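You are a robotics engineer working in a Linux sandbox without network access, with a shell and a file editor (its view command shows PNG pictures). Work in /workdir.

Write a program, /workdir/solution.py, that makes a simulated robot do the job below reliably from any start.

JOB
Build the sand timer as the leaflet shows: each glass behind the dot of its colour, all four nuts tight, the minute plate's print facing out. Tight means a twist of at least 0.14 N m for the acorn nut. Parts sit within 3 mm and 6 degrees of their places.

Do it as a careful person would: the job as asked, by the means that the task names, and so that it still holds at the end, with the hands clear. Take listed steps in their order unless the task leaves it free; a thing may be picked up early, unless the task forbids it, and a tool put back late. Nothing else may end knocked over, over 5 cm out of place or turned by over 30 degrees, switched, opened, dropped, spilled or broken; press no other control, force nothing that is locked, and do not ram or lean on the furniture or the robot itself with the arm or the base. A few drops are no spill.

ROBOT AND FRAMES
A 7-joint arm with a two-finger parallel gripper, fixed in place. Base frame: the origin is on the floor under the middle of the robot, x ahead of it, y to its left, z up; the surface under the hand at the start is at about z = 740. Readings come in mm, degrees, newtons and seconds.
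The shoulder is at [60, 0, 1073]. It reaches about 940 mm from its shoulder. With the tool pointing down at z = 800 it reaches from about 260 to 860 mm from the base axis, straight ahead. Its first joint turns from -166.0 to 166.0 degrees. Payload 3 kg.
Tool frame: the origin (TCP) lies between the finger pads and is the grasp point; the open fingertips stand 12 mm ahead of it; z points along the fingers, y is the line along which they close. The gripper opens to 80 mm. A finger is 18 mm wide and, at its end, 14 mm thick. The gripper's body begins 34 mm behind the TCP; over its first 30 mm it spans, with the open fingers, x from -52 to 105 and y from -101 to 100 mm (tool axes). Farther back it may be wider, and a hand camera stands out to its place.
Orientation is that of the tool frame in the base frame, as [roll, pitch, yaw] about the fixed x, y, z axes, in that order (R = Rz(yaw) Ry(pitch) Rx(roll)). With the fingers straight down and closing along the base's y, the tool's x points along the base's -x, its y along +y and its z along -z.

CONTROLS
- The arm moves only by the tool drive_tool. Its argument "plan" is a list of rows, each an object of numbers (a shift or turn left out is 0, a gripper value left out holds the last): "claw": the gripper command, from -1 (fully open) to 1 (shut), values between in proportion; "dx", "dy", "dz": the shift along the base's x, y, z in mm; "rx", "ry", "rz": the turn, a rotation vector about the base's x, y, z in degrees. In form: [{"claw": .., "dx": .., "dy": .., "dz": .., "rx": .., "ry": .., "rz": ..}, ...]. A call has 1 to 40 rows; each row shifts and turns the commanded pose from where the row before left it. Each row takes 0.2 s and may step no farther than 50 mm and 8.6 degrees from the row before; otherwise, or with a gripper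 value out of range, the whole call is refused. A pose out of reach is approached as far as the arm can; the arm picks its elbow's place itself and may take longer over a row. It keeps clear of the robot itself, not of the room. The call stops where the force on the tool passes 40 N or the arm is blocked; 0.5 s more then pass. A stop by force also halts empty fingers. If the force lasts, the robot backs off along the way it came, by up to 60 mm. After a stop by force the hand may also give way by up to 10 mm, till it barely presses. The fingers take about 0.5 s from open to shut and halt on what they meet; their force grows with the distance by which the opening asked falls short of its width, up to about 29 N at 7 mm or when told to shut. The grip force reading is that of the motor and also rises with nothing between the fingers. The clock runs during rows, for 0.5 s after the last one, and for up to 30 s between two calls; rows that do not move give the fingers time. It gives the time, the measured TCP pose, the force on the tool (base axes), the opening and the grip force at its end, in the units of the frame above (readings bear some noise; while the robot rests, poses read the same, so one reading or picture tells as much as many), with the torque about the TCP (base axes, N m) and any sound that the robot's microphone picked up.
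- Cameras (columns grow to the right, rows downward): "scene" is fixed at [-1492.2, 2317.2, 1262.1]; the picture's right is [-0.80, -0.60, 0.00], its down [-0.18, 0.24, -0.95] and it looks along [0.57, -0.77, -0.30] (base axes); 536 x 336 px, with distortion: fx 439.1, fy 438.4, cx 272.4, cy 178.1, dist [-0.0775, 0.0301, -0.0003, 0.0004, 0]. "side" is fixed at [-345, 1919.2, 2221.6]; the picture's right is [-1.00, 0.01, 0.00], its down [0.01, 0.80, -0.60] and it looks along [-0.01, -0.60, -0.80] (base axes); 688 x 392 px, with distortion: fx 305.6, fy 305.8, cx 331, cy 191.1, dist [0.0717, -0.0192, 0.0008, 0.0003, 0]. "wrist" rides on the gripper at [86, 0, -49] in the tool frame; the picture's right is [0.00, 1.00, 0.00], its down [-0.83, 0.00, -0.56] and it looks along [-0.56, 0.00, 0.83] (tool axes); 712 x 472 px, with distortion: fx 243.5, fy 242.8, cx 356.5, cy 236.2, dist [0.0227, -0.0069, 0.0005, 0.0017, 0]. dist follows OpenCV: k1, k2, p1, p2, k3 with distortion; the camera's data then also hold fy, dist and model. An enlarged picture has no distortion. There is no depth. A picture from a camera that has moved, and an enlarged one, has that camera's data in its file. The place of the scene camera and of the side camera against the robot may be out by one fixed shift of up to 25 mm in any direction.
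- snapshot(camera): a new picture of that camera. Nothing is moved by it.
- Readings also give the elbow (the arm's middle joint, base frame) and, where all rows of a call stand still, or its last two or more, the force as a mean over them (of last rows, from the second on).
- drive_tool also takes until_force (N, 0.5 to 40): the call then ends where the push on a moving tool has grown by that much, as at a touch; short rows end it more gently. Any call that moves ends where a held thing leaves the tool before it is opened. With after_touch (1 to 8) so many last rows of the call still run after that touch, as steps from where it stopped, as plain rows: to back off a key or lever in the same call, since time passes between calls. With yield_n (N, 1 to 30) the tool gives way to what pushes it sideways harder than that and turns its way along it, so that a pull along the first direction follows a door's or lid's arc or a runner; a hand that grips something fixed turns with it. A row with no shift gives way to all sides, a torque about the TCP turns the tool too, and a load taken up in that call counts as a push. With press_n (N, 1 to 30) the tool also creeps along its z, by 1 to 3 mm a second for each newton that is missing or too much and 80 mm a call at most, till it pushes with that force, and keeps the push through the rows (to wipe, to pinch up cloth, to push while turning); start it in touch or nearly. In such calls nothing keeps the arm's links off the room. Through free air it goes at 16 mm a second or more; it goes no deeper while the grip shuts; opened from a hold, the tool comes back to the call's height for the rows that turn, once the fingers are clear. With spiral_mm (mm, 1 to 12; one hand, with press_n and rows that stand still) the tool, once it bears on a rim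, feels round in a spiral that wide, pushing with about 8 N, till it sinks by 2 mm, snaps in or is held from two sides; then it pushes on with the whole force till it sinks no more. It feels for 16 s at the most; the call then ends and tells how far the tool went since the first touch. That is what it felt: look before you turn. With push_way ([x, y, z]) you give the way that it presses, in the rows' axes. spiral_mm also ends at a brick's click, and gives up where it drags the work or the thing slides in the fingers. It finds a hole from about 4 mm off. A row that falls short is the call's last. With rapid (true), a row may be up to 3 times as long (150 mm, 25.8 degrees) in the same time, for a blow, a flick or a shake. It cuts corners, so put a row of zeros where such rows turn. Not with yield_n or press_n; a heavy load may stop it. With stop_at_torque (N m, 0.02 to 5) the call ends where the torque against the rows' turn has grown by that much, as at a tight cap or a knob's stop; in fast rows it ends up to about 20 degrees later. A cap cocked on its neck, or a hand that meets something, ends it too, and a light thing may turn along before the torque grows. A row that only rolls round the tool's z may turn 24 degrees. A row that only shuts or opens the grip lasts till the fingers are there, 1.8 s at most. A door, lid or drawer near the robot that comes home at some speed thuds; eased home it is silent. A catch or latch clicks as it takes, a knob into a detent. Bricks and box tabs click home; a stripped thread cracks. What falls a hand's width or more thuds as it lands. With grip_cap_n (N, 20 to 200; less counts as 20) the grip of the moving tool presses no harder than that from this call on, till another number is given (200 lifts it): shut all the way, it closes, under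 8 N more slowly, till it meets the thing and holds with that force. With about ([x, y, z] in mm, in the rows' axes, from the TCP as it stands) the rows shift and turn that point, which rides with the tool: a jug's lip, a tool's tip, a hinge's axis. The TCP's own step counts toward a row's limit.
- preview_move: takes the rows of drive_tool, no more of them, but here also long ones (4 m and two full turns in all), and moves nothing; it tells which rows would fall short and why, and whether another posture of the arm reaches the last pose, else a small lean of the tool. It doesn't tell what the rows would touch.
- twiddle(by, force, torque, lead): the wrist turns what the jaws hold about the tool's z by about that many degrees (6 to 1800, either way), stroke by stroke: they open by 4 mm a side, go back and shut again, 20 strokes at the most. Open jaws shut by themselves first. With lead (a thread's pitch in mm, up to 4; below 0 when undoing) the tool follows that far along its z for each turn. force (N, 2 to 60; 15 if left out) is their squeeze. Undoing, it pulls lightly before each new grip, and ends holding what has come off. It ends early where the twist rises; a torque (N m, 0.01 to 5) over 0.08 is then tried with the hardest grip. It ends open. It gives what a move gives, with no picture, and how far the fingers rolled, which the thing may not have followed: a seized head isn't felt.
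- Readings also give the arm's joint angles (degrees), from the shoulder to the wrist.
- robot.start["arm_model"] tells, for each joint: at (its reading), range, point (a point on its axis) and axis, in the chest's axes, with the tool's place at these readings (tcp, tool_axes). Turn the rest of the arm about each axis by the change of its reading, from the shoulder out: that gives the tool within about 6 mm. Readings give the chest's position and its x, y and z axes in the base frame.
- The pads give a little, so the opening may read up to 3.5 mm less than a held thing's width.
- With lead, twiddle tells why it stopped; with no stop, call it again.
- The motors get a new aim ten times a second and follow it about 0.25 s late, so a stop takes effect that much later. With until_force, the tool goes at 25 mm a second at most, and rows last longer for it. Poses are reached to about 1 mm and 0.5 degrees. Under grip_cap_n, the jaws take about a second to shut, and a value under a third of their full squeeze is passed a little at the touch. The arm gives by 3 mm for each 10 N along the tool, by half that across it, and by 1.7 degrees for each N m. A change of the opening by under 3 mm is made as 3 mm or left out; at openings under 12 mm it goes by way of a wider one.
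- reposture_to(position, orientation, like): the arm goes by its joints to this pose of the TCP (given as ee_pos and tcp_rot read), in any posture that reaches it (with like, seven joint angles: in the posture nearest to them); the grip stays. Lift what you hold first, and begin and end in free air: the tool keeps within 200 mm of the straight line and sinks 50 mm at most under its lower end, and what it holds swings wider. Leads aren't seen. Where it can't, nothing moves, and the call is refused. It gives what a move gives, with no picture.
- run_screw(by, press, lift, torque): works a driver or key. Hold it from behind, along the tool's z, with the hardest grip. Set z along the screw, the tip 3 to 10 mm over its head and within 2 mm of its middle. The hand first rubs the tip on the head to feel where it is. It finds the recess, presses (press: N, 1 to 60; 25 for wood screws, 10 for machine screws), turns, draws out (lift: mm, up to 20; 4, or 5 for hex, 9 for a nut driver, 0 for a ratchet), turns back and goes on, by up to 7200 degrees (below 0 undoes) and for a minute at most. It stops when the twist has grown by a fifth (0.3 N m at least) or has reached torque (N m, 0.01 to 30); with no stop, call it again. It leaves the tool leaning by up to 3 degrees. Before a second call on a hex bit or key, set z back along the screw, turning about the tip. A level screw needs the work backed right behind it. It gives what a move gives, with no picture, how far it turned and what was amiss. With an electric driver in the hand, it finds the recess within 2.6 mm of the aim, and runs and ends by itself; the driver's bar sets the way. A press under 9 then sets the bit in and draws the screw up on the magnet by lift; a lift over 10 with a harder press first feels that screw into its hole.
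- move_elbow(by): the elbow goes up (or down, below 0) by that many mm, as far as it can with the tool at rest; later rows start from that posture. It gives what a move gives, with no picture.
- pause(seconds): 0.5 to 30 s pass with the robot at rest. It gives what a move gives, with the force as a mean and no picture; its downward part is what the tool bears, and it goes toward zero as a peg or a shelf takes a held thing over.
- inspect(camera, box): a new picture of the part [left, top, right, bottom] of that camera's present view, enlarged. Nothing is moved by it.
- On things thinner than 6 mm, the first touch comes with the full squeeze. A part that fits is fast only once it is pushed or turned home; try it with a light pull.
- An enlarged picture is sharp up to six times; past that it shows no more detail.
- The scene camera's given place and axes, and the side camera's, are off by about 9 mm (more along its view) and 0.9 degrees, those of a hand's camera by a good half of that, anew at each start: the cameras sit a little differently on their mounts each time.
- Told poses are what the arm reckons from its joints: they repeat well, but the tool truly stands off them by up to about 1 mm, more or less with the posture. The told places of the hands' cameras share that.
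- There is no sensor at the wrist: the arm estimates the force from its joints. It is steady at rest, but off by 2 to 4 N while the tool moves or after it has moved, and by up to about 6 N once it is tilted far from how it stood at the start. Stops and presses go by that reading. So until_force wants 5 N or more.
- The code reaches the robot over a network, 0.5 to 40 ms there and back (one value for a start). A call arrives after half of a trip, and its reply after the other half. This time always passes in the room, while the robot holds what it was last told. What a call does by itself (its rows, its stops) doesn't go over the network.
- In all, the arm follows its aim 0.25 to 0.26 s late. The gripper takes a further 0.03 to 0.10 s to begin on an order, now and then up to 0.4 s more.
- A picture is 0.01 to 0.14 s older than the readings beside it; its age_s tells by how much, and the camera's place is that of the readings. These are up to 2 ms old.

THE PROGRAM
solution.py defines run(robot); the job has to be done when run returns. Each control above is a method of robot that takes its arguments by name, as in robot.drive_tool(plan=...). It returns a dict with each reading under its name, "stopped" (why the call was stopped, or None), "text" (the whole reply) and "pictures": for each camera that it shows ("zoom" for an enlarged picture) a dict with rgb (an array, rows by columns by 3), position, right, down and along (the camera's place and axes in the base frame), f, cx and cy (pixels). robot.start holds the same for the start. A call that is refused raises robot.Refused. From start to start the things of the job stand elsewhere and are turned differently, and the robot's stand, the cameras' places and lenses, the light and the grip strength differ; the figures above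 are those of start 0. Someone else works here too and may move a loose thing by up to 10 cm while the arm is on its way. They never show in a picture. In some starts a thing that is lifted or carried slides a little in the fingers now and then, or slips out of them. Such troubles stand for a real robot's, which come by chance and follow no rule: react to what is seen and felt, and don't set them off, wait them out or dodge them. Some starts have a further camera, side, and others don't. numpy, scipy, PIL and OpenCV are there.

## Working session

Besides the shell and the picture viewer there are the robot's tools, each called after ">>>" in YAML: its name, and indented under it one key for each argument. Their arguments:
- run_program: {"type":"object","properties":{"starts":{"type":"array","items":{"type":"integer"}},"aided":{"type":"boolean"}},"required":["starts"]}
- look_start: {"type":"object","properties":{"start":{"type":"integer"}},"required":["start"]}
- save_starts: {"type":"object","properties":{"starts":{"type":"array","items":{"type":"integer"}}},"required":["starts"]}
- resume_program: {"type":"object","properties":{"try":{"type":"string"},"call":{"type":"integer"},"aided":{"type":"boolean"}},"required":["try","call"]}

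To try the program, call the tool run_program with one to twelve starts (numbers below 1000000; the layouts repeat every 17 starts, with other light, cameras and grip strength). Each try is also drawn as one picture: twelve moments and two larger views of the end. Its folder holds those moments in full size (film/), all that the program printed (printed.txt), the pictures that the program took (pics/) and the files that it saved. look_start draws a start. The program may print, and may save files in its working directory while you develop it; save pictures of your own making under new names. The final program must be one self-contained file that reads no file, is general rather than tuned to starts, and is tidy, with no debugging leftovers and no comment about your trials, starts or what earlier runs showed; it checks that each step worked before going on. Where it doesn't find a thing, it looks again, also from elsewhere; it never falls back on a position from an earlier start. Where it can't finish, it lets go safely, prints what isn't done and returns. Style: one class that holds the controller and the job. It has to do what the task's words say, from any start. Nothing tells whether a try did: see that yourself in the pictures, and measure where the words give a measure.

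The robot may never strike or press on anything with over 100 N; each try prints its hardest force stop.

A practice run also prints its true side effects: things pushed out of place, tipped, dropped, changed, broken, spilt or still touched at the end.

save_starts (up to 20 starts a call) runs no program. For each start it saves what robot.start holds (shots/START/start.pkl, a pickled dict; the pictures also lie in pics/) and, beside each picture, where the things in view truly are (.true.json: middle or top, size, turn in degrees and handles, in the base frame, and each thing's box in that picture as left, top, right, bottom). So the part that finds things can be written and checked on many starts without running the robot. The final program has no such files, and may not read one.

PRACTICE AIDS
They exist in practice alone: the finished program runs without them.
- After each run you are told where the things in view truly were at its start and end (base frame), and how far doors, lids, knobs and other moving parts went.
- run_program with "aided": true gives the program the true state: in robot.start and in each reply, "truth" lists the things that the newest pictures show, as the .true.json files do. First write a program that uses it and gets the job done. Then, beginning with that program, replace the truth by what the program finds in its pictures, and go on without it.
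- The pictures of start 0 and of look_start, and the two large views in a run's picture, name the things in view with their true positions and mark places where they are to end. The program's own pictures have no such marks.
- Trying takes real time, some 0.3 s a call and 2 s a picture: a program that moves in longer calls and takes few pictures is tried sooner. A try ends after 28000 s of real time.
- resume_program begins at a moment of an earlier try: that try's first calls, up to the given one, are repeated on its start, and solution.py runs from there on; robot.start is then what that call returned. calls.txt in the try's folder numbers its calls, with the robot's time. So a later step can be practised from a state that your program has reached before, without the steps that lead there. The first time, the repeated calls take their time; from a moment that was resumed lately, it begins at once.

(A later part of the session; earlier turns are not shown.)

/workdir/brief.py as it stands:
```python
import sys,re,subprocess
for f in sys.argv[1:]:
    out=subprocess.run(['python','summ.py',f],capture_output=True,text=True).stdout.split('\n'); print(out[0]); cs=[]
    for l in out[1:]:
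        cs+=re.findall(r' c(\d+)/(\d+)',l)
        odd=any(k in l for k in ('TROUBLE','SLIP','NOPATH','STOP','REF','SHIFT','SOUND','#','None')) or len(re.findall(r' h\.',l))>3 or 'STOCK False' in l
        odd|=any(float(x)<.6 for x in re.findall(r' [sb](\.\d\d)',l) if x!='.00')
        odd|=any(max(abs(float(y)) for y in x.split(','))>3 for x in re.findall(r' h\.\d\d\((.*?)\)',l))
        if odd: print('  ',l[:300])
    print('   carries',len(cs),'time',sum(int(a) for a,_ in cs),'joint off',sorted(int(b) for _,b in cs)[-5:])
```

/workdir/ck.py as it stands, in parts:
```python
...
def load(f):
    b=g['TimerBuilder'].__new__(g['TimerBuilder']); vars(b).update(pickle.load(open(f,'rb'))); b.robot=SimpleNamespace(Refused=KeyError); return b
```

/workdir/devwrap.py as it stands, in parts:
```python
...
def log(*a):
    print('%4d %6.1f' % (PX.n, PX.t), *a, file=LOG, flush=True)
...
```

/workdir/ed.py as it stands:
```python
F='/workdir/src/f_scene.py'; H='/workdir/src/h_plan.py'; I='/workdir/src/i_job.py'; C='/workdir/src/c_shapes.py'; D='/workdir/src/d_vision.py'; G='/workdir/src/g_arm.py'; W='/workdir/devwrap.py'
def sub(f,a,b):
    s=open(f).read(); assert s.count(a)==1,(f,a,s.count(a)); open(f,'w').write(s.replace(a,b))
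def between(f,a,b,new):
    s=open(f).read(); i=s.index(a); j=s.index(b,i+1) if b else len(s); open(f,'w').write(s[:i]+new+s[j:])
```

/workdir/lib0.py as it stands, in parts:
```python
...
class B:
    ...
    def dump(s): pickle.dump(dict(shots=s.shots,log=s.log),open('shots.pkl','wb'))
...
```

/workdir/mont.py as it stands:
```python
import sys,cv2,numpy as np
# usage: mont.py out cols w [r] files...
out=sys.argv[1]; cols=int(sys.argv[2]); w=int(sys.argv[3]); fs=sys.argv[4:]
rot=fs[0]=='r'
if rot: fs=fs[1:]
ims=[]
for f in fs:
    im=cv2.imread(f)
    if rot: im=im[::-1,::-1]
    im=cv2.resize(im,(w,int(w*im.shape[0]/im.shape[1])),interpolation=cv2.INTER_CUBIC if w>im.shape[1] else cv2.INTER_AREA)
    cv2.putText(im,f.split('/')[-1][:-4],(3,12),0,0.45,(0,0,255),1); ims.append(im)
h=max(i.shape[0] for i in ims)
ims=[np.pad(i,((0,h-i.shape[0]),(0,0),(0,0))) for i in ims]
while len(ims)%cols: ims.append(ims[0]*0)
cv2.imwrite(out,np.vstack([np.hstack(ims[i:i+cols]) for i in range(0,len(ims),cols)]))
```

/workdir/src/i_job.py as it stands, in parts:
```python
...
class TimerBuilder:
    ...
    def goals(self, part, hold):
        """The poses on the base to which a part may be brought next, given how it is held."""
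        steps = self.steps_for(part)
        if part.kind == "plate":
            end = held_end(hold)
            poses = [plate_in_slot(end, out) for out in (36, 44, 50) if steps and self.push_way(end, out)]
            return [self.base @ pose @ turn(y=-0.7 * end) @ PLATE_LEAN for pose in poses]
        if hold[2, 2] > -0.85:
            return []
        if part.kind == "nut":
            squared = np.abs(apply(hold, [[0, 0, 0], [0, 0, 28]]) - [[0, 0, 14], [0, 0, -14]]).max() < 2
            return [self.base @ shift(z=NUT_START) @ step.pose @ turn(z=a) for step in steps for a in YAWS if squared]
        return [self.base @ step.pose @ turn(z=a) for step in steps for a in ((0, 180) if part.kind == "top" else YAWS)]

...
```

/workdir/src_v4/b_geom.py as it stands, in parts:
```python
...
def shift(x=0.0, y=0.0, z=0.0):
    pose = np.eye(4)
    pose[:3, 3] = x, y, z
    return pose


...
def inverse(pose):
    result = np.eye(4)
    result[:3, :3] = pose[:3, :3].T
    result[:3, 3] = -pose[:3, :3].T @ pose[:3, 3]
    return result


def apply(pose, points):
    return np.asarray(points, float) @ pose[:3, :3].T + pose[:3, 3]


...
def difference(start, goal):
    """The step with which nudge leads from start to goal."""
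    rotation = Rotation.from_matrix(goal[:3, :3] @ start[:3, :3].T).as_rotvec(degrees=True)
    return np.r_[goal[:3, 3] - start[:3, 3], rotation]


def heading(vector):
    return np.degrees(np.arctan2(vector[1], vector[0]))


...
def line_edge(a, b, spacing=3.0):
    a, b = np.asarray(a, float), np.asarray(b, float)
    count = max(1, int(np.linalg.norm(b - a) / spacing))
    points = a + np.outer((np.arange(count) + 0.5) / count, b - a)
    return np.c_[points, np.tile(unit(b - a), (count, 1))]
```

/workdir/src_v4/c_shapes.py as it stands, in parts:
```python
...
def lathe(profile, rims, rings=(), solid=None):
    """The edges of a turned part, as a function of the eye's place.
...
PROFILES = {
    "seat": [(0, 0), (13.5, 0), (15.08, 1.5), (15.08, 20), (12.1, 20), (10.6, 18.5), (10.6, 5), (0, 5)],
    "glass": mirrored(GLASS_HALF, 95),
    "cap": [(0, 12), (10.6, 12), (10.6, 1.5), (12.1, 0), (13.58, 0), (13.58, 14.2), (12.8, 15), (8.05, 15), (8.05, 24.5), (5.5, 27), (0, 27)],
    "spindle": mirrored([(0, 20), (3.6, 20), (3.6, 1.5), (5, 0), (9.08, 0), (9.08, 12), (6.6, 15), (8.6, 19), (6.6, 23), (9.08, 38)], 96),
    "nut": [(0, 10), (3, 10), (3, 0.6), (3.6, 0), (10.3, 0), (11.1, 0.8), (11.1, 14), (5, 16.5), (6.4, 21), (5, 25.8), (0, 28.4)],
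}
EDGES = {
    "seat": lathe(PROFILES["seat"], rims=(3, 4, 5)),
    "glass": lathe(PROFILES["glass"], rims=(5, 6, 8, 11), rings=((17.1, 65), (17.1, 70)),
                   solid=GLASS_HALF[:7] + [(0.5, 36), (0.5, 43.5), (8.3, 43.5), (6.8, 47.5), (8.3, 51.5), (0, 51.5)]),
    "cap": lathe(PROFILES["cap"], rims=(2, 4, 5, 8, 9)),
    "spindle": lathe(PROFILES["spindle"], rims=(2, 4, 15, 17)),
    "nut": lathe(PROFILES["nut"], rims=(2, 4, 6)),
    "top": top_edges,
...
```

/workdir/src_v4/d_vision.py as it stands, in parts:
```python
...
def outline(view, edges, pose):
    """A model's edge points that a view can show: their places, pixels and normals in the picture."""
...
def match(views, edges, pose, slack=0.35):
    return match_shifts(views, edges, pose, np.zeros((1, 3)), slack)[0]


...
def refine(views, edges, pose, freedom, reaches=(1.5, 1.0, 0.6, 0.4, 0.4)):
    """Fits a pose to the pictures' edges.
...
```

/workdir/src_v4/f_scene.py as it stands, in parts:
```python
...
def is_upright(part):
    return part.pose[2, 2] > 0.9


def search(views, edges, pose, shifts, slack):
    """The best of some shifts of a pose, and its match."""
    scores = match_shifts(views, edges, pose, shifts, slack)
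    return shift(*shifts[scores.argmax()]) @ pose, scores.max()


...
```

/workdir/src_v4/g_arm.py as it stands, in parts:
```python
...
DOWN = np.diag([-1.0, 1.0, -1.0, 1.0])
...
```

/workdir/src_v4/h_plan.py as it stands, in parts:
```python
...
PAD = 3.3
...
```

```bash
cd /workdir; for r in runs/022_* runs/027_start18[034]; do echo $r; grep "held nut" $r/log.txt | cut -c1-130 | head -6; done; python mont.py v/a.png 3 420 runs/027_start178/o0466_held_nut.jpg runs/027_start178/o0487_held_nut.jpg runs/027_start177/o0597_held_nut.jpg $(ls runs/022_start153/o*_held_nut.jpg | head -1) $(ls runs/027_start183/o*_held_nut.jpg | head -1) $(ls runs/027_start184/o*_held_nut.jpg | head -1)
```

```text
runs/022_start153
 525  649.6   held nut match 0.74 -> 0.86 d [-0.7  0.2 -0.1  0.1  0.1 -0. ] free 0.88 [-0.3  0.   0.2] TRUE-est [  77.6   65.2 -17
 528  651.1   held nut match 0.84 -> 0.90 d [-0.3  0.1  0.4 -0.1  0.2  0. ] free 0.90 [-0.2  0.   0.2] TRUE-est [  78.1   65.8 -14
 609  873.1   held nut match 0.58 -> 0.89 d [-1.5  0.2  1.8  0.   0.1 -0. ] free 0.90 [-0.1  0.   0.1] TRUE-est [ 232.7   33.4 -17
 612  874.6   held nut match 0.85 -> 0.91 d [ 0.  -0.2  0.3 -0.1  0.1  0. ] free 0.91 [-0.1 -0.   0. ] TRUE-est [ 233.8   35.2 -14
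 653 1079.7   held nut match 0.93 -> 0.94 d [-0.1  0.   0.1  0.  -0.3 -0. ] free 0.94 [-0.1  0.   0. ] TRUE-est [ 156.4  190.5 -27
 672 1106.1   held nut match 0.81 -> 0.83 d [-0.2 -0.2 -0.2  0.  -0.  -0. ] free 0.82 [-0.  -0.1  0. ] TRUE-est [ 484.4  435.1 -27
runs/022_start155
 511  621.4   held nut match 0.68 -> 0.88 d [-0.9 -0.1  0.1  0.   0.1 -0. ] free 0.91 [-0.5 -0.   0.3] TRUE-est [ 185.1   80.6 -17
 514  622.9   held nut match 0.90 -> 0.90 d [-0.2 -0.3  0.1 -0.  -0.   0. ] free 0.90 [-0.1 -0.   0.1] TRUE-est [ 185.4   81.2 -14
 544  825.5   held nut match 0.77 -> 0.85 d [-1.6  0.   1.5  0.1 -0.3 -0.1] free 0.85 [-0.1  0.   0. ] TRUE-est [ 326.4  415.7 -27
 566  854.4   held nut match 0.82 -> 0.89 d [-0.5 -0.1  0.  -0.1  0.  -0. ] free 0.88 [-0.2 -0.   0.1] TRUE-est [ 139.8   99.  -17
 569  855.8   held nut match 0.88 -> 0.88 d [-0.2 -0.1  0.1 -0.1 -0.   0. ] free 0.88 [-0.1  0.   0.1] TRUE-est [ 140.3   99.1 -14
 599 1035.2   held nut match 0.87 -> 0.91 d [-0.1 -0.1  0.2  0.1 -0.2 -0.1] free 0.91 [-0.1 -0.   0.1] TRUE-est [ 198.9  246.1 -27
runs/022_start157
 511  618.2   held nut match 0.74 -> 0.90 d [-1.5  0.1  1.4  0.   0.3 -0. ] free 0.91 [ 0.  0. -0.] TRUE-est [ 105.6 -138.4 -172.5
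 514  619.6   held nut match 0.84 -> 0.91 d [-0.2  0.  -0.2  0.1  0.1 -0. ] free 0.91 [-0. -0.  0.] TRUE-est [ 106.5 -137.1 -139.8
 595  851.7   held nut match 0.79 -> 0.85 d [-0.5  0.3  0.1  0.1  0.  -0. ] free 0.87 [-0.3 -0.   0.2] TRUE-est [ 160.4   21.2 -17
 598  853.0   held nut match 0.61 -> 0.88 d [-0.1  0.   0.7 -0.   0.  -0. ] free 0.90 [-0.2 -0.   0.2] TRUE-est [ 161.2   21.1 -14
 628 1051.1   held nut match 0.80 -> 0.90 d [-1.6  0.1  1.3  0.1 -0.  -0.1] free 0.90 [-0.  0.  0.] TRUE-est [ 299.7  163.2 -272.1
 650 1080.7   held nut match 0.57 -> 0.90 d [-2.4  0.5  1.3  0.2  0.3 -0. ] free 0.91 [ 0.3  0.1 -0.2] TRUE-est [ 105.3   21.2 -17
runs/022_start158
 537  660.1   held nut match 0.82 -> 0.82 d [-0.2  0.3 -0.   0.1 -0.1 -0. ] free 0.82 [-0.1  0.   0.1] TRUE-est [ 113.6   85.9 -17
 540  661.6   held nut match 0.86 -> 0.88 d [-0.4 -0.1  0.3 -0.   0.  -0. ] free 0.89 [-0.2 -0.   0.2] TRUE-est [ 112.8   86.4 -14
 573  837.3   held nut match 0.75 -> 0.87 d [-0.7  0.2  0.  -0.   0.1  0. ] free 0.89 [-0.3  0.   0.2] TRUE-est [ 262.9   28.7 -17
 576  838.8   held nut match 0.78 -> 0.88 d [-0.3  0.3  0.4  0.1 -0.   0. ] free 0.88 [-0.2  0.   0.2] TRUE-est [ 263.1   29.5 -13
 609 1017.8   held nut match 0.79 -> 0.88 d [-0.4  0.4  0.3  0.1 -0.  -0. ] free 0.89 [-0.2  0.   0.2] TRUE-est [ 244.4  -21.9 -17
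 612 1019.3   held nut match 0.89 -> 0.89 d [-0.2 -0.1  0.1  0.   0.1 -0. ] free 0.89 [-0.1 -0.   0.1] TRUE-est [ 244.3  -21.  -13
runs/027_start180
 427  537.0   held nut match 0.82 -> 0.84 d [-0.2 -0.2  0.   0.   0.   0. ] free 0.86 [-0.3 -0.   0.2] 
 430  538.5   held nut match 0.83 -> 0.88 d [-0.5  0.2  0.1  0.1  0.1  0. ] free 0.89 [-0.2 -0.   0.1] 
 459  717.8   held nut match 0.75 -> 0.85 d [ 0.2  0.3  0.2 -0.4 -0.1  0.4] free 0.85 [ 0.  0. -0.] 
 480  754.5   held nut match 0.82 -> 0.84 d [-0.2  0.3 -0.1  0.2 -0.1  0. ] free 0.85 [-0.1  0.   0.1] 
 483  756.0   held nut match 0.81 -> 0.86 d [-0.2 -0.3  0.3 -0.   0.   0. ] free 0.88 [-0.2 -0.   0.1] 
 512  939.7   held nut match 0.70 -> 0.87 d [-1.9 -0.2  1.1  0.1  4.  -0.1] free 0.87 [ 0.3 -0.  -0.1] 
runs/027_start183
 482  636.5   held nut match 0.75 -> 0.89 d [-0.7 -0.2 -0.  -0.1  0.1  0. ] free 0.90 [-0.2 -0.   0.2] 
 485  638.0   held nut match 0.81 -> 0.91 d [-0.3  0.5  0.2  0.2  0.1 -0. ] free 0.91 [-0.1  0.   0.1] 
 517  843.5   held nut match 0.79 -> 0.90 d [-0.3 -0.2  0.2 -0.3  0.1  0. ] free 0.91 [-0.2 -0.   0.2] 
 520  845.0   held nut match 0.88 -> 0.89 d [-0.2 -0.1  0.1 -0.3  0.1  0. ] free 0.90 [-0.1  0.   0.1] 
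 552 1028.8   held nut match 0.87 -> 0.87 d [-0.4 -0.1  0.2 -0.   0.2 -0. ] free 0.89 [-0.2  0.   0.2] 
 555 1030.2   held nut match 0.86 -> 0.88 d [-0.2  0.1  0.2  0.   0.1 -0. ] free 0.89 [-0.1  0.   0.1] 
runs/027_start184
 422  509.1   held nut match 0.73 -> 0.83 d [-0.3 -0.3  0.4 -0.  -0.1 -0. ] free 0.84 [-0.2 -0.   0.2] 
 425  510.6   held nut match 0.84 -> 0.87 d [-0.4  0.   0.3  0.   0.2  0. ] free 0.87 [-0.2  0.   0.2] 
 457  734.9   held nut match 0.84 -> 0.88 d [-0.4 -0.1  0.3 -0.1  0.   0. ] free 0.89 [-0.2 -0.   0.2] 
 460  736.4   held nut match 0.90 -> 0.89 d [-0.4 -0.1  0.1 -0.1  0.1  0. ] free 0.90 [-0.2 -0.   0.1] 
 489  920.8   held nut match 0.66 -> 0.90 d [-0.3  0.5 -0.1 -0.   0.1  0.3] free 0.91 [-0.1  0.   0.1] 
 512  956.6   held nut match 0.69 -> 0.85 d [-0.3 -0.3  0.6 -0.   0.1  0. ] free 0.87 [-0.3 -0.   0.2] 
```

View /workdir/v/a.png

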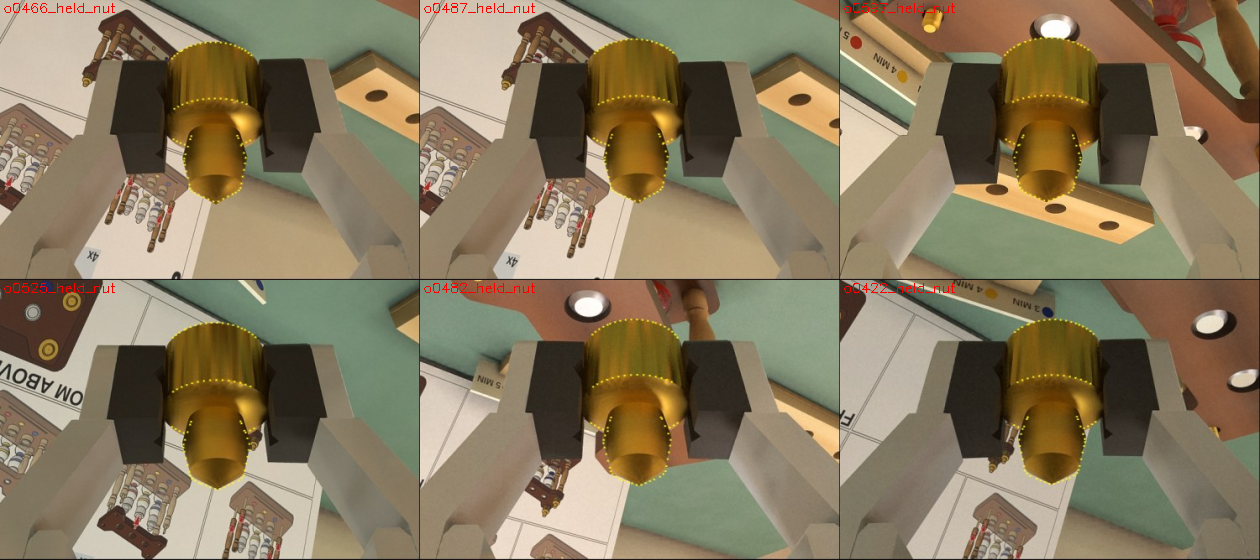

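```bash
cd /workdir; cat ck.py; cat > t30.py <<'E'
from ck import *
import glob,re,pickle
rows=[]
for f in sorted(glob.glob('runs/027_*/log.txt'))+sorted(glob.glob('runs/022_*/log.txt')):
    first=False
    for l in open(f):
        if 'grip 0 ->' in l: first=True
        if ' held ' in l and 'match' in l and first:
            first=False
            n=int(l.split()[0]); kind=l.split()[3]
            if kind in('nut','seat','cap'):
                d=pickle.load(open(f[:-7]+'v%04d.pkl'%n,'rb'))
                if d['held'].hold[2,2]<-0.99: rows.append((kind,f[5:17],n,d['view'],d['tool'],d['held'].hold))
pickle.dump(rows,open('v/held.pkl','wb'))
import collections
st=collections.defaultdict(list)
for kind,name,n,v,tool,hold in rows:
    p=tool@hold
    for _ in range(5): p=refine([v],EDGES[kind],p,np.eye(6)[:3]*3)
    d=difference(hold,inverse(tool)@p)[:3]
    st[kind].append((name,d))
for k,v in st.items():
    a=np.array([x[1] for x in v]); print(k,len(a),'median',np.median(a,0),'sd',a.std(0))
by=collections.defaultdict(list)
for name,d in st['nut']: by[name].append(d)
for k,v in by.items(): print(k,len(v),np.median(v,0),np.std(v,0),'seat',np.median([d for n,d in st['seat'] if n==k] or [[0]*3],0),'cap',np.median([d for n,d in st['cap'] if n==k] or [[0]*3],0))
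E
python t30.py
```

```text
from dev import *
import sys,time
g=load_src(); globals().update(g)
np.set_printoptions(legacy='1.25',suppress=True,precision=1,linewidth=200)
def load(f):
    b=g['TimerBuilder'].__new__(g['TimerBuilder']); vars(b).update(pickle.load(open(f,'rb'))); b.robot=SimpleNamespace(Refused=KeyError); return b
seat 17 median [-0.1  0.2 -0.4] sd [0.4 0.3 0.3]
cap 37 median [ 0.4  0.2 -0.5] sd [0.4 0.3 0.3]
nut 99 median [-1.4  0.3  1. ] sd [0.4 0.3 0.4]
027_start171 8 [-1.6 -0.   0.9] [0.4 0.2 0.2] seat [-0.7 -0.2 -0.3] cap [-0.3 -0.2 -0.2]
027_start173 5 [-1.4  0.2  0.7] [0.2 0.2 0.4] seat [ 0.1  0.2 -0.6] cap [ 0.6  0.1 -0.8]
027_start176 4 [-1.1  0.   0.8] [0.3 0.1 0.2] seat [ 0.5 -0.1 -0.5] cap [ 0.3 -0.  -0.7]
027_start177 6 [-1.2  0.3  1.1] [0.2 0.2 0.6] seat [-0.4  0.6 -1. ] cap [-0.1  0.2 -0.6]
027_start178 15 [-1.6  0.5  1. ] [0.4 0.2 0.4] seat [-0.4  0.9 -0. ] cap [ 0.8  0.5 -0.3]
027_start179 17 [-1.6  0.5  1.2] [0.3 0.2 0.2] seat [-0.3  0.5 -0.3] cap [-0.2  0.4  0.1]
027_start180 5 [-1.5  0.1  1. ] [0.  0.2 0.2] seat [-0.1 -0.  -0.7] cap [ 0.7 -0.1 -0.6]
027_start181 4 [-1.4  0.4  0.8] [0.3 0.1 0.1] seat [ 0.6  0.3 -0.4] cap [ 0.7  0.4 -0.9]
027_start182 5 [-1.6  0.1  1.1] [0.6 0.1 0.3] seat [-0.4  0.6 -0.1] cap [ 0.2  0.3 -0.4]
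027_start183 4 [-0.9 -0.2  0.5] [0.2 0.1 0.1] seat [ 0.4  0.3 -0.7] cap [ 0.2  0.2 -0.5]
027_start184 4 [-0.9 -0.3  0.9] [0.  0.1 0.1] seat [-0.5 -0.2 -0.8] cap [ 0.6 -0.1 -0.6]
027_start185 7 [-1.7  0.5  1.2] [0.3 0.1 0.2] seat [-0.2  0.  -0.5] cap [-0.1  0.6 -0.4]
022_start153 4 [-1.4  0.3  0.7] [0.3 0.1 0.6] seat [ 0.3 -0.4 -0.1] cap [ 0.7  0.2 -0.6]
022_start155 4 [-1.5 -0.1  0.3] [0.4 0.1 0.2] seat [ 0.4 -0.1 -0.6] cap [ 0.6 -0.4 -0.7]
022_start157 4 [-1.6  0.2  0.8] [0.2 0.3 0.3] seat [ 0.2  0.5 -0.2] cap [ 0.3  0.7 -0.1]
022_start158 3 [-1.3  0.3  0.8] [0.2 0.1 0.2] seat [-0.4  0.2 -0.3] cap [ 1.   0.3 -0.5]
```

```bash
cd /workdir; cat > t31.py <<'E'
from ck import *
rows=[r for r in pickle.load(open('v/held.pkl','rb')) if r[0]=='nut']
ims=[]
for kind,name,n,v,tool,hold in [rows[i] for i in (0,25,62)]:
    p=tool@shift(0,0.2,-0.3)@hold
    p=refine([v],EDGES[kind],p,[[*tool[:3,1],0,0,0],[*(0.49*tool[:3,0]+.87*tool[:3,2]),0,0,0]])
    px=outline(v,EDGES[kind],p)[1]; c=px.mean(0); s=2.2
    h=np.ptp(px,axis=0).max()*0.62
    M=np.array([[1,0,-(c[0]-h)],[0,1,-(c[1]-h)]])*(500/(2*h))
    im=cv2.warpAffine(v.rgb[...,::-1].copy(),M,(500,500),flags=cv2.INTER_CUBIC)
    for q in px: cv2.circle(im,tuple(np.round((M@np.r_[q,1])*16).astype(int)),16,(255,0,0),-1,cv2.LINE_AA,4)
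    ims.append(im)
cv2.imwrite('v/a.png',np.hstack(ims))
E
python t31.py
```

```text
(no output)
```

View /workdir/v/a.png

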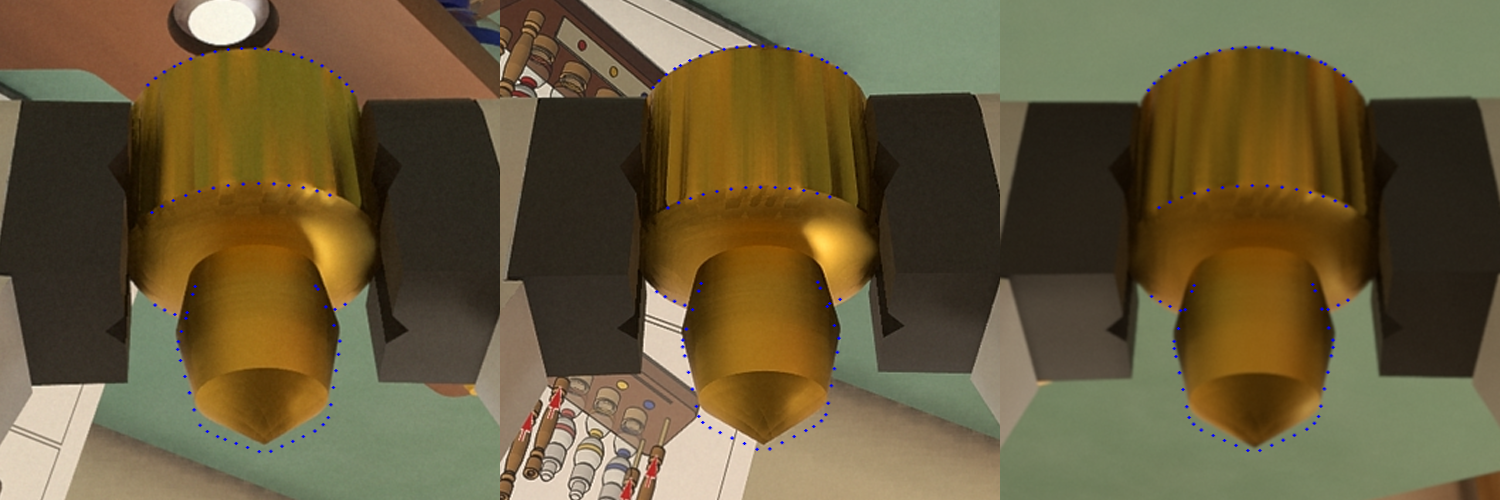

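```bash
cd /workdir; cat > t31.py <<'E'
from ck import *
rows=[r for r in pickle.load(open('v/held.pkl','rb')) if r[0]=='nut'][::4]
def prof(x): return [(0,10),(3,10),(3,0.6),(3.6,0),(x[0]-.8,0),(x[0],x[7]),(x[0],x[1]),(5,16.5),(x[2],x[3]),(x[4],x[5]),(0,x[6])]
x=np.array([11.1,14,6.4,21,4.7,25.8,28,0.8])
def cost(x,poses):
    e=lathe(prof(x),rims=(2,4,6,9)); return -np.mean([match([r[3]],e,p,0.2) for r,p in zip(rows,poses)])
for it in range(2):
    e=lathe(prof(x),rims=(2,4,6,9))
    poses=[refine([v],e,tool@shift(0.1,0.2,-0.3)@hold,[[*tool[:3,1],0,0,0],[*(0.49*tool[:3,0]+.87*tool[:3,2]),0,0,0]]) for _,_,_,v,tool,hold in rows]
    for i in (6,5,4,3,2,1,0,7):
        ds=np.arange(-.6,.61,.15); c=[cost(x+d*np.eye(8)[i],poses) for d in ds]; x[i]+=ds[np.argmin(c)]
    print(np.round(x,2).tolist(),min(c))
e=lathe(prof(x),rims=(2,4,6,9)); out=[]
for kind,name,n,v,tool,hold in rows:
    p=tool@hold
    for _ in range(5): p=refine([v],e,p,np.eye(6)[:3]*3)
    out.append(np.r_[difference(hold,inverse(tool)@p)[:3],10*match([v],e,p,.5)])
print(np.median(out,0),np.std(out,0))
E
time python t31.py
```

```text
[11.1, 14.0, 6.55, 20.4, 5.0, 25.2, 28.0, 0.95] -0.7611903071168068
[11.1, 14.15, 6.55, 19.95, 5.0, 25.05, 28.0, 1.1] -0.8393173901783342
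[ 0.1  0.2 -0.2  9.4] [0.4 0.2 0.4 0.1]
real	0m9.152s
user	0m9.119s
sys	0m0.236s
```

```bash
cd /workdir; python - <<'E'
from ed import *
sub(C,'(10.3, 0), (11.1, 0.8), (11.1, 14), (5, 16.5), (6.4, 21), (5, 25.8), (0, 28.4)]','(10.1, 0), (11.1, 1), (11.1, 14.1), (5, 16.5), (6.55, 20), (5, 25), (0, 28)]')
sub(C,'lathe(PROFILES["nut"], rims=(2, 4, 6))','lathe(PROFILES["nut"], rims=(2, 4, 6, 9))')
sub(I,'''squared = np.abs(apply(hold, [[0, 0, 0], [0, 0, 28]]) - [[0, 0, 14], [0, 0, -14]]).max() < 2''','''squared = (np.abs(apply(hold, [[0, 0, 0], [0, 0, 28]]) - [[0, 0, 14], [0, 0, -14]]) < [2, 2, 3.5]).all()''')
E
cat > t32.py <<'E'
from ck import *
import glob,re
new=dict(p=PROFILES['nut'],e=EDGES['nut'])
oldp=[(0, 10), (3, 10), (3, 0.6), (3.6, 0), (10.3, 0), (11.1, 0.8), (11.1, 14), (5, 16.5), (6.4, 21), (5, 25.8), (0, 28.4)]
models={'old':lathe(oldp,rims=(2,4,6)),'new':lathe(PROFILES['nut'],rims=(2,4,6)),'new9':EDGES['nut']}
for d in sorted(glob.glob('runs/027_*')):
    cks=sorted(glob.glob(d+'/ck*.pkl')); b=load(cks[1]); n=int(cks[1][-8:-4])
    views=[]
    for f in sorted(glob.glob(d+'/v*.pkl')): pass
    print(d, len(glob.glob(d+'/v*.pkl')), [(round(p.score,2),is_upright(p)) for p in b.loose if p.kind=='nut'])
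E
python t32.py; ls runs/027_start171/pics | head -5;  ls runs/027_start171/pics | wc -l; cat dev.py | head -60; python brief.py runs/027_start17[67] runs/027_start181 | cut -c1-260
```

```text
runs/027_start171 201 [(0.93, True), (0.86, False), (0.86, True), (0.81, False)]
runs/027_start173 187 [(0.88, True), (0.86, False), (0.8, False), (0.78, False)]
runs/027_start176 224 [(0.88, True), (0.87, True), (0.83, False), (0.81, False)]
runs/027_start177 214 [(0.91, True), (0.88, False), (0.87, False), (0.8, False)]
runs/027_start178 217 [(0.9, True), (0.86, True), (0.84, True), (0.77, False)]
runs/027_start179 253 [(0.89, True), (0.89, False), (0.88, True), (0.83, False)]
runs/027_start180 190 [(0.88, True), (0.83, False), (0.75, False), (0.73, False)]
runs/027_start181 195 [(0.85, False), (0.8, False), (0.78, False), (0.76, False)]
runs/027_start182 190 [(0.91, True), (0.89, True), (0.85, False), (0.81, False)]
runs/027_start183 185 [(0.93, True), (0.9, True), (0.9, True), (0.89, False)]
runs/027_start184 183 [(0.92, True), (0.91, True), (0.85, False), (0.84, False)]
runs/027_start185 205 [(0.89, True), (0.87, True), (0.85, False), (0.84, False)]
000_scene.json
000_scene.png
000_side.json
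000_side.png
000_wrist.json
522
import pickle,glob,numpy as np,cv2
def load_src(*names):
    g={}
    src=''.join(open(f).read() for f in sorted(glob.glob('/workdir/src/*.py')) if not names or f.split('/')[-1][0] in names)
    open('/workdir/v/_all.py','w').write(src)
    exec(compile(src,'/workdir/v/_all.py','exec'),g); return g
def told(pic):
    T=np.eye(4); M=np.c_[pic['right'],pic['down'],pic['along']]; u,_,v=np.linalg.svd(M); T[:3,:3]=u@v; T[:3,3]=pic['position']; return T
from types import SimpleNamespace
def mkview(pic,M=np.eye(4)):
    T=told(pic)
    return SimpleNamespace(rgb=pic['rgb'],focal=pic['f'],centre=np.array([pic['cx'],pic['cy']]),told=T,pose=T@M,hidden=np.zeros(pic['rgb'].shape[:2],bool))
def overlay(g,view,edges,pose,s=1,im=None,col=(0,255,255)):
    if im is None: im=cv2.resize(view.rgb[...,::-1].copy(),None,fx=s,fy=s,interpolation=cv2.INTER_CUBIC)
    P,px,n=g['outline'](view,edges,pose)
    if len(px):
        d=g['edge_distance'](view,px,n)
        for p,e in zip(px,d):
            cv2.circle(im,tuple(np.round(((p+.5)*s-.5)*16).astype(int)),16 if s>=1 else 8,col if e<=1.5 else (255,0,255),-1,cv2.LINE_AA,4)
    return im
def tile(ims,cols,out):
    h=max(i.shape[0] for i in ims); w=max(i.shape[1] for i in ims)
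    ims=[np.pad(i,((0,h-i.shape[0]),(0,w-i.shape[1]),(0,0))) for i in ims]
    while len(ims)%cols: ims.append(ims[0]*0)
    cv2.imwrite(out,np.vstack([np.hstack(ims[i:i+cols]) for i in range(0,len(ims),cols)]))
== runs/027_start176
   330 spindle t0 0. m-2 s.83 s.81 g16.6 SLIP[760.8, -238.0, 886.1]
   339 TROUBLE the spindle has slipped out of the fingers g0.0 b.95
   525 nut_ t-25  0. m-9 s.87 s.88 g25.5 |DOWN h.51(-1.3,-0.7,0.5,20.0) c6/127 F-3.6 g0.0 b.90
   579 nut_ t-25  0. m-10 s.89 s.91 g21.1 |DOWN h.52(3.0,-0.8,-1.0,4.0) SLIP[535.8, 23.1, 808.8]
   590 TROUBLE the nut has slipped out of the fingers g0.0 b.87
   628 STOCK False base [642.8   6.6 739.5] 105.3 corr [ 2.5  0.8  8.6 -0.1 -0.1  0.1] leaflet True
   727 nut_ t0 0. m-5 s.89 s.84 g21.5 |DOWN h.92(-0.1,0.1,0.0,-0.3) SLIP[469.7, 52.8, 802.9]
   739 TROUBLE the nut has slipped out of the fingers g0.0 b.87
   777 nut_ t50 0. m-10 s.71 s.66 g21.5 |DOWN h.80(-0.2,0.2,-1.1,7.8) c10/35 F-3.4
   846 SHIFT TIMER [-100.    0.] b.92 g49.6 b.92
   857 plate t 34 -13. m-16 s.96 s.95 g2.2 |IN c7/12 b.84 h.94(-0.0,-0.2,0.0,-0.0) b.82 h.93(0.0,-0.0,0.0,0.0) F-5.5 b.87 h.99(0.0,0.1,-0.0,-0.0) b.86 h.97(0.0,-0.0,0.0,0.0) F-6.4
   894 TROUBLE the plate can no longer go in this way |DOWN h.00(0.0,0.1,-0.0,-0.0) c8/1 F-10.1 g0.0 b.82
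   939 plate t 34 -13. m-19 s.96 s.95 g2.2 |IN c7/12 b.88 h.96(-0.0,-0.3,0.0,-0.0) b.80 h.95(0.0,-0.2,0.0,-0.0) F-5.9 b.82 h.00(0.0,0.4,-0.0,-0.0) b.85 h.99(0.0,0.0,-0.0,0.0) F-6.2
   976 TROUBLE the plate can no longer go in this way |DOWN h.95(0.0,0.5,-0.0,-0.0) c8/0 g0.0 b.83
   1021 plate t 34 -13. m-16 s.76 s.72 g2.2 |IN c7/12 b.87 h.93(0.0,0.7,-0.1,0.0) b.80 h.92(0.0,0.2,-0.0,-0.0) F-6.4 b.83 h.00(-0.0,-0.6,0.0,-0.0) F-2.6 b.86 h.93(-0.0,-0.3,0.0,-0.0) F-6.6
   carries 28 time 158 joint off [16, 27, 35, 39, 127]
== runs/027_start177
   186 glass t30 0. m-11 s.97 s.96 g18.7 |IN c17/41 b.96 h.87(5.0,0.4,2.7,2.9) b.95 h.88(0.4,-0.1,-0.7,0.0) F-6.6 b.92 check 0.86 [-0.5 -0.2 -0.7]
   465 nut_ t50 0. m-8 s.87 s.86 g21.1 |DOWN h.85(0.0,0.4,-0.0,-0.2) SLIP[337.2, -166.4, 808.0]
   477 TROUBLE the nut has slipped out of the fingers g0.0 b.88
   584 nut t0 0. m-2 s.94 s.91 g20.4 |IN c5/17 b.91 h.89(-1.7,0.4,2.8,4.0)
   597 TROUBLE the nut can no longer go in this way |DOWN h.87(0.2,-0.1,0.0,-0.1) c7/27 F-2.8
   605 nut t0 0. m-2 s.95 s.88 g20.4 |IN c6/15 b.91 h.92(-1.2,0.2,2.9,4.0)
   618 TROUBLE the nut can no longer go in this way |DOWN h.89(-0.2,0.1,0.0,-0.0) c7/5 F-3.4
   661 nut_ t25 0. m-4 s.83 s.85 g27.4 |DOWN h.93(-6.5,0.1,4.5,-12.0) c7/18
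   678 TROUBLE there is no way to fit a nut g0.0 b.91
   715 nut_ t50 0. m-9 s.84 s.86 g21.1 |DOWN h.84(0.1,0.3,0.1,0.0) SLIP[471.2, -68.6, 807.4]
   728 TROUBLE the nut has slipped out of the fingers g0.0 b.93
   783 nut t0 0. m-2 s.94 s.87 g21.1 |IN SLIP[469.7, 450.0, 804.8]
   793 TROUBLE the nut has slipped out of the fingers g0.0 b.92
   831 nut_ t50 0. m-12 s.67 s.68 g21.1 |DOWN h.84(-0.4,-0.4,-0.3,7.7) c3/1 F-3.2 g0.0 b.93
   885 nut_ t50 0. m-13 s.71 s.69 g21.1 |DOWN h.87(0.1,-0.0,-0.5,3.6) c7/14 F-4.2
   937 SHIFT TIMER [-26. -15.] b.94 g49.2 b.95
   carries 30 time 187 joint off [26, 27, 35, 41, 49]
== runs/027_start181
   179 glass t0 0. m-3 s.91 s.84 g19.1 SLIP[704.4, 371.8, 860.1]
   188 TROUBLE the glass has slipped out of the fingers g0.0 b.94
   576 SHIFT TIMER [ 26. -15.] b.91 g49.5 b.89
   639 SHIFT TIMER [30.  0.] b.91 g49.5 b.88
   650 nut_ t-25  0. m-2 s.80 s.84 g21.4 |DOWN h.93(0.5,0.1,-0.5,0.0) SLIP[591.3, -228.7, 808.0]
   662 TROUBLE the nut has slipped out of the fingers g0.0 b.91
   carries 23 time 137 joint off [18, 18, 19, 25, 142]
```

```bash
cd /workdir; awk '$1>=856 && $1<=905' runs/027_start176/log.txt | grep -v "drive_tool" | cut -c1-150; echo; awk '$1>=1030' runs/027_start176/log.txt | grep -v "drive_tool\|base sc" | cut -c1-150
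```

```text
 856 1599.3   base score 0.92 d [ 0.5  0.6 -0.  -0. ] 
 856 1599.3 -- cpu 39.4
 857 1601.2 TAKE plate ivory [779.9  50.2 761. ] upright tilt [ 34. -13.] merit -16
 860 1607.3   sight plate match 0.96 d [-0.1  0.3  0.   0.   0.  -0. ] 
 862 1608.9   sight plate match 0.95 d [ 0.3  0.6  0.   0.   0.  -0.1] 
 864 1611.4   feel False short by [ 0.7  0.1 -0.7] [ 0.   0.  -0.1] F [-1.7, -0.3, 0.7]
 865 1612.3   grip 0 -> 2.2 21.2
 866 1613.4 -- cpu 1.8
 866 1613.4 INSTALL plate at [-50.8 -56.7  20.5] tilt [28.6 -5. ] merit -12
 866 1613.4   path [50, 50, 50, 50, 50, 50, 50, 80, 80, 80, 80, 80, 125, 140, 140] cpu 0.1
 868 1620.5   carried in 7.1 joints off [ 10.8   0.3 -11.8  -0.1   4.4   1.6  -3.2] err [ 0.9 -1.2 -0.7 -0.2  0.1 -0.3]
 869 1620.5   base score 0.84 d [-1.   0.3 -1.3  0. ] 
 870 1620.5   held plate match 0.95 -> 0.94 d [-0.  -0.2  0.   0.1 -0.  -0.2] free 0.93 [ 0. -0. -0.] 
 872 1622.2   base score 0.82 d [0.3 0.  2.3 0.1] 
 873 1622.2   held plate match 0.95 -> 0.93 d [ 0. -0.  0. -0.  0.  0.] free 0.92 [ 0.1 -0.  -0.1] 
 874 1623.5   pre-err [ 0.6 -0.6 -0.2 -0.2  0.2  0.2] F [1.6, 0.2, -0.2]
 876 1629.7   pre-err [ 0.1 -0.5 -0.5 -0.2  0.1  0.1] F [1.2, -0.7, 0.2]
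 877 1632.2   feel True short by [-0.  -0.2 -5.5] [-0.2  0.1  0.1] F [0.7, 0.6, 0.6]
 880 1634.5   base score 0.87 d [ 0.1  0.2 -1.   0. ] 
 881 1634.5   held plate match 0.97 -> 0.99 d [ 0.   0.1 -0.   0.  -0.  -0. ] free 0.99 [ 0.   0.  -0.1] 
 882 1636.0   pre-err [ 0.4  0.1 -1.5 -0.  -0.  -0.2] F [0.9, -0.8, 2.0]
 884 1642.2   pre-err [-0.1  0.1 -1.5  0.  -0.1 -0.3] F [-0.8, -0.3, 1.7]
 885 1644.7   feel False short by [-0.4  0.4 -3.4] [-0.  -0.  -0.2] F [-0.5, -1.0, 5.4]
 888 1647.0   base score 0.86 d [-0.4 -0.5  0.5  0. ] 
 889 1647.0   held plate match 0.97 -> 0.97 d [ 0. -0.  0. -0.  0.  0.] free 0.98 [ 0.   0.  -0.1] 
 890 1648.6   pre-err [ 0.9 -0.7 -0.6 -0.   0.  -0.1] F [0.9, 0.5, 0.6]
 892 1654.8   pre-err [ 0.2 -0.4 -0.7  0.1  0.1 -0.1] F [1.5, 0.8, -0.4]
 893 1657.2   feel True short by [-0.2 -0.7 -6.4] [ 0.  -0.1 -0.1] F [-0.1, 0.8, 1.2]
 894 1658.5 TROUBLE the plate can no longer go in this way
 894 1658.5 -- cpu 2.2
 894 1658.5 SET DOWN plate
 895 1658.5   held plate match 1.00 -> 1.00 d [ 0.   0.1 -0.   0.  -0.  -0. ] free 1.00 [ 0.   0.  -0.1] 
 895 1658.5   path [140, 140, 140, 155, 155, 155, 155, 50, 50, 50, 50, 50, 50, 50, 28] cpu 0.2
 897 1666.3   carried in 7.8 joints off [-0.5 -0.1  0.5  0.1 -0.5 -0.2  0.7] err [-0.8  0.6  0.  -0.2  0.5  0.2]
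 898 1667.8   feel False short by [-0.4  1.1 -1.1] [-0.1 -0.  -0.2] F [-3.0, 0.2, 3.5]
 899 1669.2   feel True short by [ -1.    0.5 -10.1] [ 0.   0.  -0.1] F [-1.1, 0.1, 1.6]
 900 1670.1   grip 13 -> 13.3 0.2
 901 1671.2   at [774.6  47.9 764.9] True
 901 1671.2 -- cpu 0.4
 903 1674.4   grip 0 -> 0.0 15.3

1030 1815.5 -- cpu 2.2
1030 1815.5 INSTALL plate at [-50.8 -56.7  20.5] tilt [28.6 -5. ] merit -12
1030 1815.5   path [50, 50, 50, 50, 50, 50, 50, 155, 155, 155, 125, 125, 125, 125, 105] cpu 0.1
1032 1822.8   carried in 7.3 joints off [ 11.1   0.7 -12.4  -0.8   5.4   2.3  -3.9] err [-1.1  0.9 -0.5 -0.1  0.1 -0.3]
1034 1822.8   held plate match 0.63 -> 0.93 d [ 0.   0.7 -0.1 -0.1  0.   0.1] free 0.92 [ 0.  0. -0.] 
1037 1824.4   held plate match 0.99 -> 0.92 d [ 0.   0.2 -0.   0.  -0.  -0. ] free 0.92 [ 0.  0. -0.] 
1038 1826.0   pre-err [-1.3  1.7 -0.1 -0.1  0.1  0.2] F [1.3, -0.2, 0.0]
1040 1832.2   pre-err [-1.9  1.   0.  -0.1  0.   0.2] F [1.5, 0.7, -0.1]
1041 1834.5   feel True short by [-2.1  1.4 -6.4] [-0.1  0.   0.2] F [2.0, 0.4, 0.9]
1045 1836.8   held plate match 0.65 -> 1.00 d [-0.  -0.6  0.   0.  -0.  -0. ] free 1.00 [ 0.  -0.  -0.1] 
1046 1838.4   pre-err [ 0.4  0.  -0.6 -0.4  0.2 -0.2] F [1.8, -1.4, 2.0]
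1048 1844.6   pre-err [ 0.8  0.2 -0.2 -0.3  0.1 -0.2] F [1.9, -0.8, 1.7]
1049 1847.3   feel True short by [ 0.3  0.1 -2.6] [-0.3  0.1 -0.2] F [0.8, -0.7, 1.6]
1053 1849.6   held plate match 0.77 -> 0.93 d [-0.  -0.3  0.   0.  -0.  -0.1] free 0.94 [ 0. -0. -0.] 
1054 1851.2   pre-err [ 0.2 -0.3 -0.   0.1 -0.1 -0.2] F [0.8, 0.9, -0.1]
1056 1857.4   pre-err [ 0.1 -0.4 -0.4  0.6 -0.1  0.2] F [1.0, 1.0, -0.3]
1057 1859.5   feel True short by [-0.4  0.2 -6.6] [ 0.1 -0.2  0.2] F [1.2, 0.6, 0.9]
1058 1860.8   pre-err [ 0.6  0.  -0.4  0.5 -0.2  0. ] F [0.2, 0.3, 0.5]
1059 1861.7   grip 13 -> 13.3 0.0
1060 1862.8 -- cpu 2.5
1061 1864.9 PUSH
1065 1871.9   check plate 0.99 -1 51 sway 0.3 
1070 1882.4   feel False short by [ 0.1 -0.6 -0.1] [-0.1 -0.1 -0. ] F [0.9, -0.6, -1.3]
1071 1889.1   feel False short by [ 0.7  2.  -0.3] [-0.1 -0.1 -0.1] F [0.1, -1.5, -1.2]
1072 1890.4   pre-err [ 1.   1.4  0.2 -0.1 -0.1 -0. ] F [0.0, -0.1, -1.4]
1072 1890.4 -- cpu 0.5
1073 1892.7 PUSH
1077 1897.4   check plate 0.99 0 0 sway 0.3 
1077 1897.4 -- cpu 0.5
```

```bash
cd /workdir; for r in runs/02[017]_*; do echo -n "$r: "; awk '/INSTALL plate/{on=1; printf "| x%s ",$6} on&&/base score/{z=$0; sub(/.*d \[/,"",z); split(z,a," "); printf "bz%s ",a[3]} on&&/ feel /{z=$0; sub(/.*by \[/,"",z); sub(/\].*/,"",z); split(z,a," "); printf "F%s ",a[3]} on&&/held plate/&&/TRUE/{printf "t%s ",$NF} /-- cpu/{on=0} END{print ""}' $r/log.txt; done
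```

```text
runs/020_start120: | x[-50.8 bz0. t8 bz0.2 t8 F-8.6 
runs/020_start122: | x[ bz0.4 t8 bz0.1 t8 F-4.7 bz0.2 t8 F-7.3 bz-0.2 t12 F-7.6 
runs/020_start127: | x[ bz-0.3 t9 bz0. t8 F-5.6 bz-0. t9 F-9.1 
runs/020_start128: | x[ bz-0. t8 bz0.1 t8 F-5.2 bz-0.2 t9 F-9. 
runs/021_start137: | x[-50.8 bz-0.5 t8 bz0.5 t8 F-4.6 bz-0. t9 F-8.9 
runs/021_start139: | x[ bz0.2 t8 bz0.4 t8 F-8.8 
runs/021_start144: | x[ bz-0.3 t8 bz0.2 t8 F-9.5 
runs/021_start145: | x[ bz-0.2 t8 bz0.3 t8 F-8.9 
runs/027_start171: | x[-50.8 bz0.7 bz-0.3 F-8.8 
runs/027_start173: | x[ bz-1.3 bz1.2 F-9. 
runs/027_start176: | x[-50.8 bz-1.3 bz2.3 F-5.5 bz-1. F-3.4 bz0.5 F-6.4 | x[-50.8 bz-1.1 bz2.1 F-5.9 bz-0.7 F-3.5 bz0.2 F-6.2 | x[-50.8 bz-1. bz1.5 F-6.4 bz-0.3 F-2.6 bz-0.2 F-6.6 
runs/027_start177: | x[-50.8 bz-0.4 bz0.2 F-7.9 
runs/027_start178: 
runs/027_start179: | x[ bz-0.4 bz0.4 F-8.7 
runs/027_start180: | x[-50.8 bz-0.3 bz1.5 F-8.1 
runs/027_start181: | x[ bz0.3 bz0.2 F-6.4 bz-0.1 F-7.2 
runs/027_start182: | x[ bz-0.4 bz0.2 F-8.6 
runs/027_start183: | x[-50.8 bz-0.8 bz0.8 F-7.6 
runs/027_start184: | x[-50.8 bz-0. bz0.9 F-6.6 bz-0.1 F-7.5 
runs/027_start185: | x[ bz0.1 bz0.4 F-4.7 bz-0.2 F-6.3 bz0.3 F-11.2 
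```

```bash
cd /workdir; python mont.py v/a.png 3 500 runs/027_start176/o0873_held_plate.jpg runs/027_start176/o0881_held_plate.jpg runs/027_start176/o0889_held_plate.jpg; ls runs/027_start18[145]/o*held_plate*
```

```text
runs/027_start181/o0748_held_plate.jpg
runs/027_start181/o0751_held_plate.jpg
runs/027_start181/o0759_held_plate.jpg
runs/027_start184/o0611_held_plate.jpg
runs/027_start184/o0614_held_plate.jpg
runs/027_start184/o0622_held_plate.jpg
runs/027_start185/o0732_held_plate.jpg
runs/027_start185/o0735_held_plate.jpg
runs/027_start185/o0743_held_plate.jpg
runs/027_start185/o0751_held_plate.jpg
```

View /workdir/v/a.png

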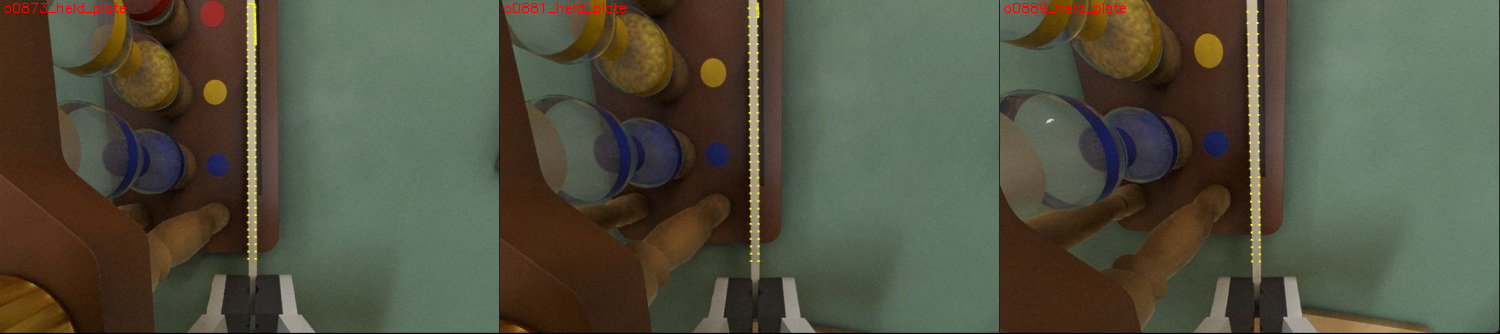

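```bash
cd /workdir; cat > t33.py <<'E'
from ck import *
import glob,re
def swing(v,tool,hold):
    pads=tool@shift(z=PAD); across,closing,along=tool[:3,:3].T
    local=inverse(pads)@tool@hold
    edges=lambda eye: (lambda r: np.c_[apply(local,r[:,:3]),r[:,3:]@local[:3,:3].T])(np.vstack([line_edge([-65,y,32],[65,y,32],1) for y in(-1.5,1.5)]))
    p=pads
    for _ in range(3): p=refine([v],edges,p,[[*closing,0,0,0],[0,0,0,*along],[0,0,0,*(closing*30)]],(0.6,0.4,0.4))
    return difference(np.eye(4),inverse(pads)@p)[4], heading(hold[[2,0],2])
for f in sorted(glob.glob('runs/02[01]_*/log.txt'))+sorted(glob.glob('runs/027_*/log.txt')):
    out=[]; 
    for l in open(f):
        if ' held plate' in l:
            n=int(l.split()[0])
            try: d=pickle.load(open(f[:-7]+'v%04d.pkl'%n,'rb'))
            except Exception: continue
            s,h=swing(d['view'],d['tool'],d['held'].hold)
            out.append('%.1f(%.0f)'%(s,h))
        if ' feel ' in l and out and 'INSTALL' in last: out.append('F'+re.search(r'by \[(.*?)\]',l).group(1).split()[2])
        if re.search('INSTALL|TAKE|PUSH|SET DOWN',l): last=l
    print(f[5:17],' '.join(out))
E
python t33.py
```

```text
020_start120 3.0(145) 5.3(145) F-8.6
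020_start122 2.3(145) 3.3(145) F-4.7 3.7(151) F-7.3 -0.4(158) F-7.6
020_start127 7.8(155) 6.2(155) F-5.6 7.5(161) F-9.1
020_start128 3.7(145) 3.0(145) F-5.2 3.5(151) F-9.
021_start137 2.2(145) 2.5(145) F-4.6 18.4(152) F-8.9
021_start139 10.6(145) 10.7(145) F-8.8
021_start144 3.1(155) 3.3(155) F-9.5
021_start145 5.7(145) 5.1(145) F-8.9
027_start171 4.5(145) 4.9(145) F-8.8
027_start173 5.8(145) 6.4(145) F-9.
027_start176 8.2(145) 8.5(145) F-5.5 4.1(151) F-3.4 6.1(158) F-6.4 1.7(164) 8.0(145) 8.2(145) F-5.9 3.0(151) F-3.5 5.7(157) F-6.2 6.8(164) 10.5(145) 8.9(145) F-6.4 1.8(151) F-2.6 6.5(157) F-6.6
027_start177 5.0(145) 6.1(145) F-7.9
027_start178 
027_start179 5.6(145) 5.8(145) F-8.7
027_start180 6.7(145) 6.3(145) F-8.1
027_start181 7.0(155) 7.6(155) F-6.4 2.0(161) F-7.2
027_start182 13.9(145) 7.2(145) F-8.6
027_start183 4.2(155) 4.6(155) F-7.6
027_start184 4.3(145) 4.3(145) F-6.6 -0.1(151) F-7.5
027_start185 10.9(145) 9.9(145) F-4.7 7.9(151) F-6.3 5.7(158) F-11.2
```

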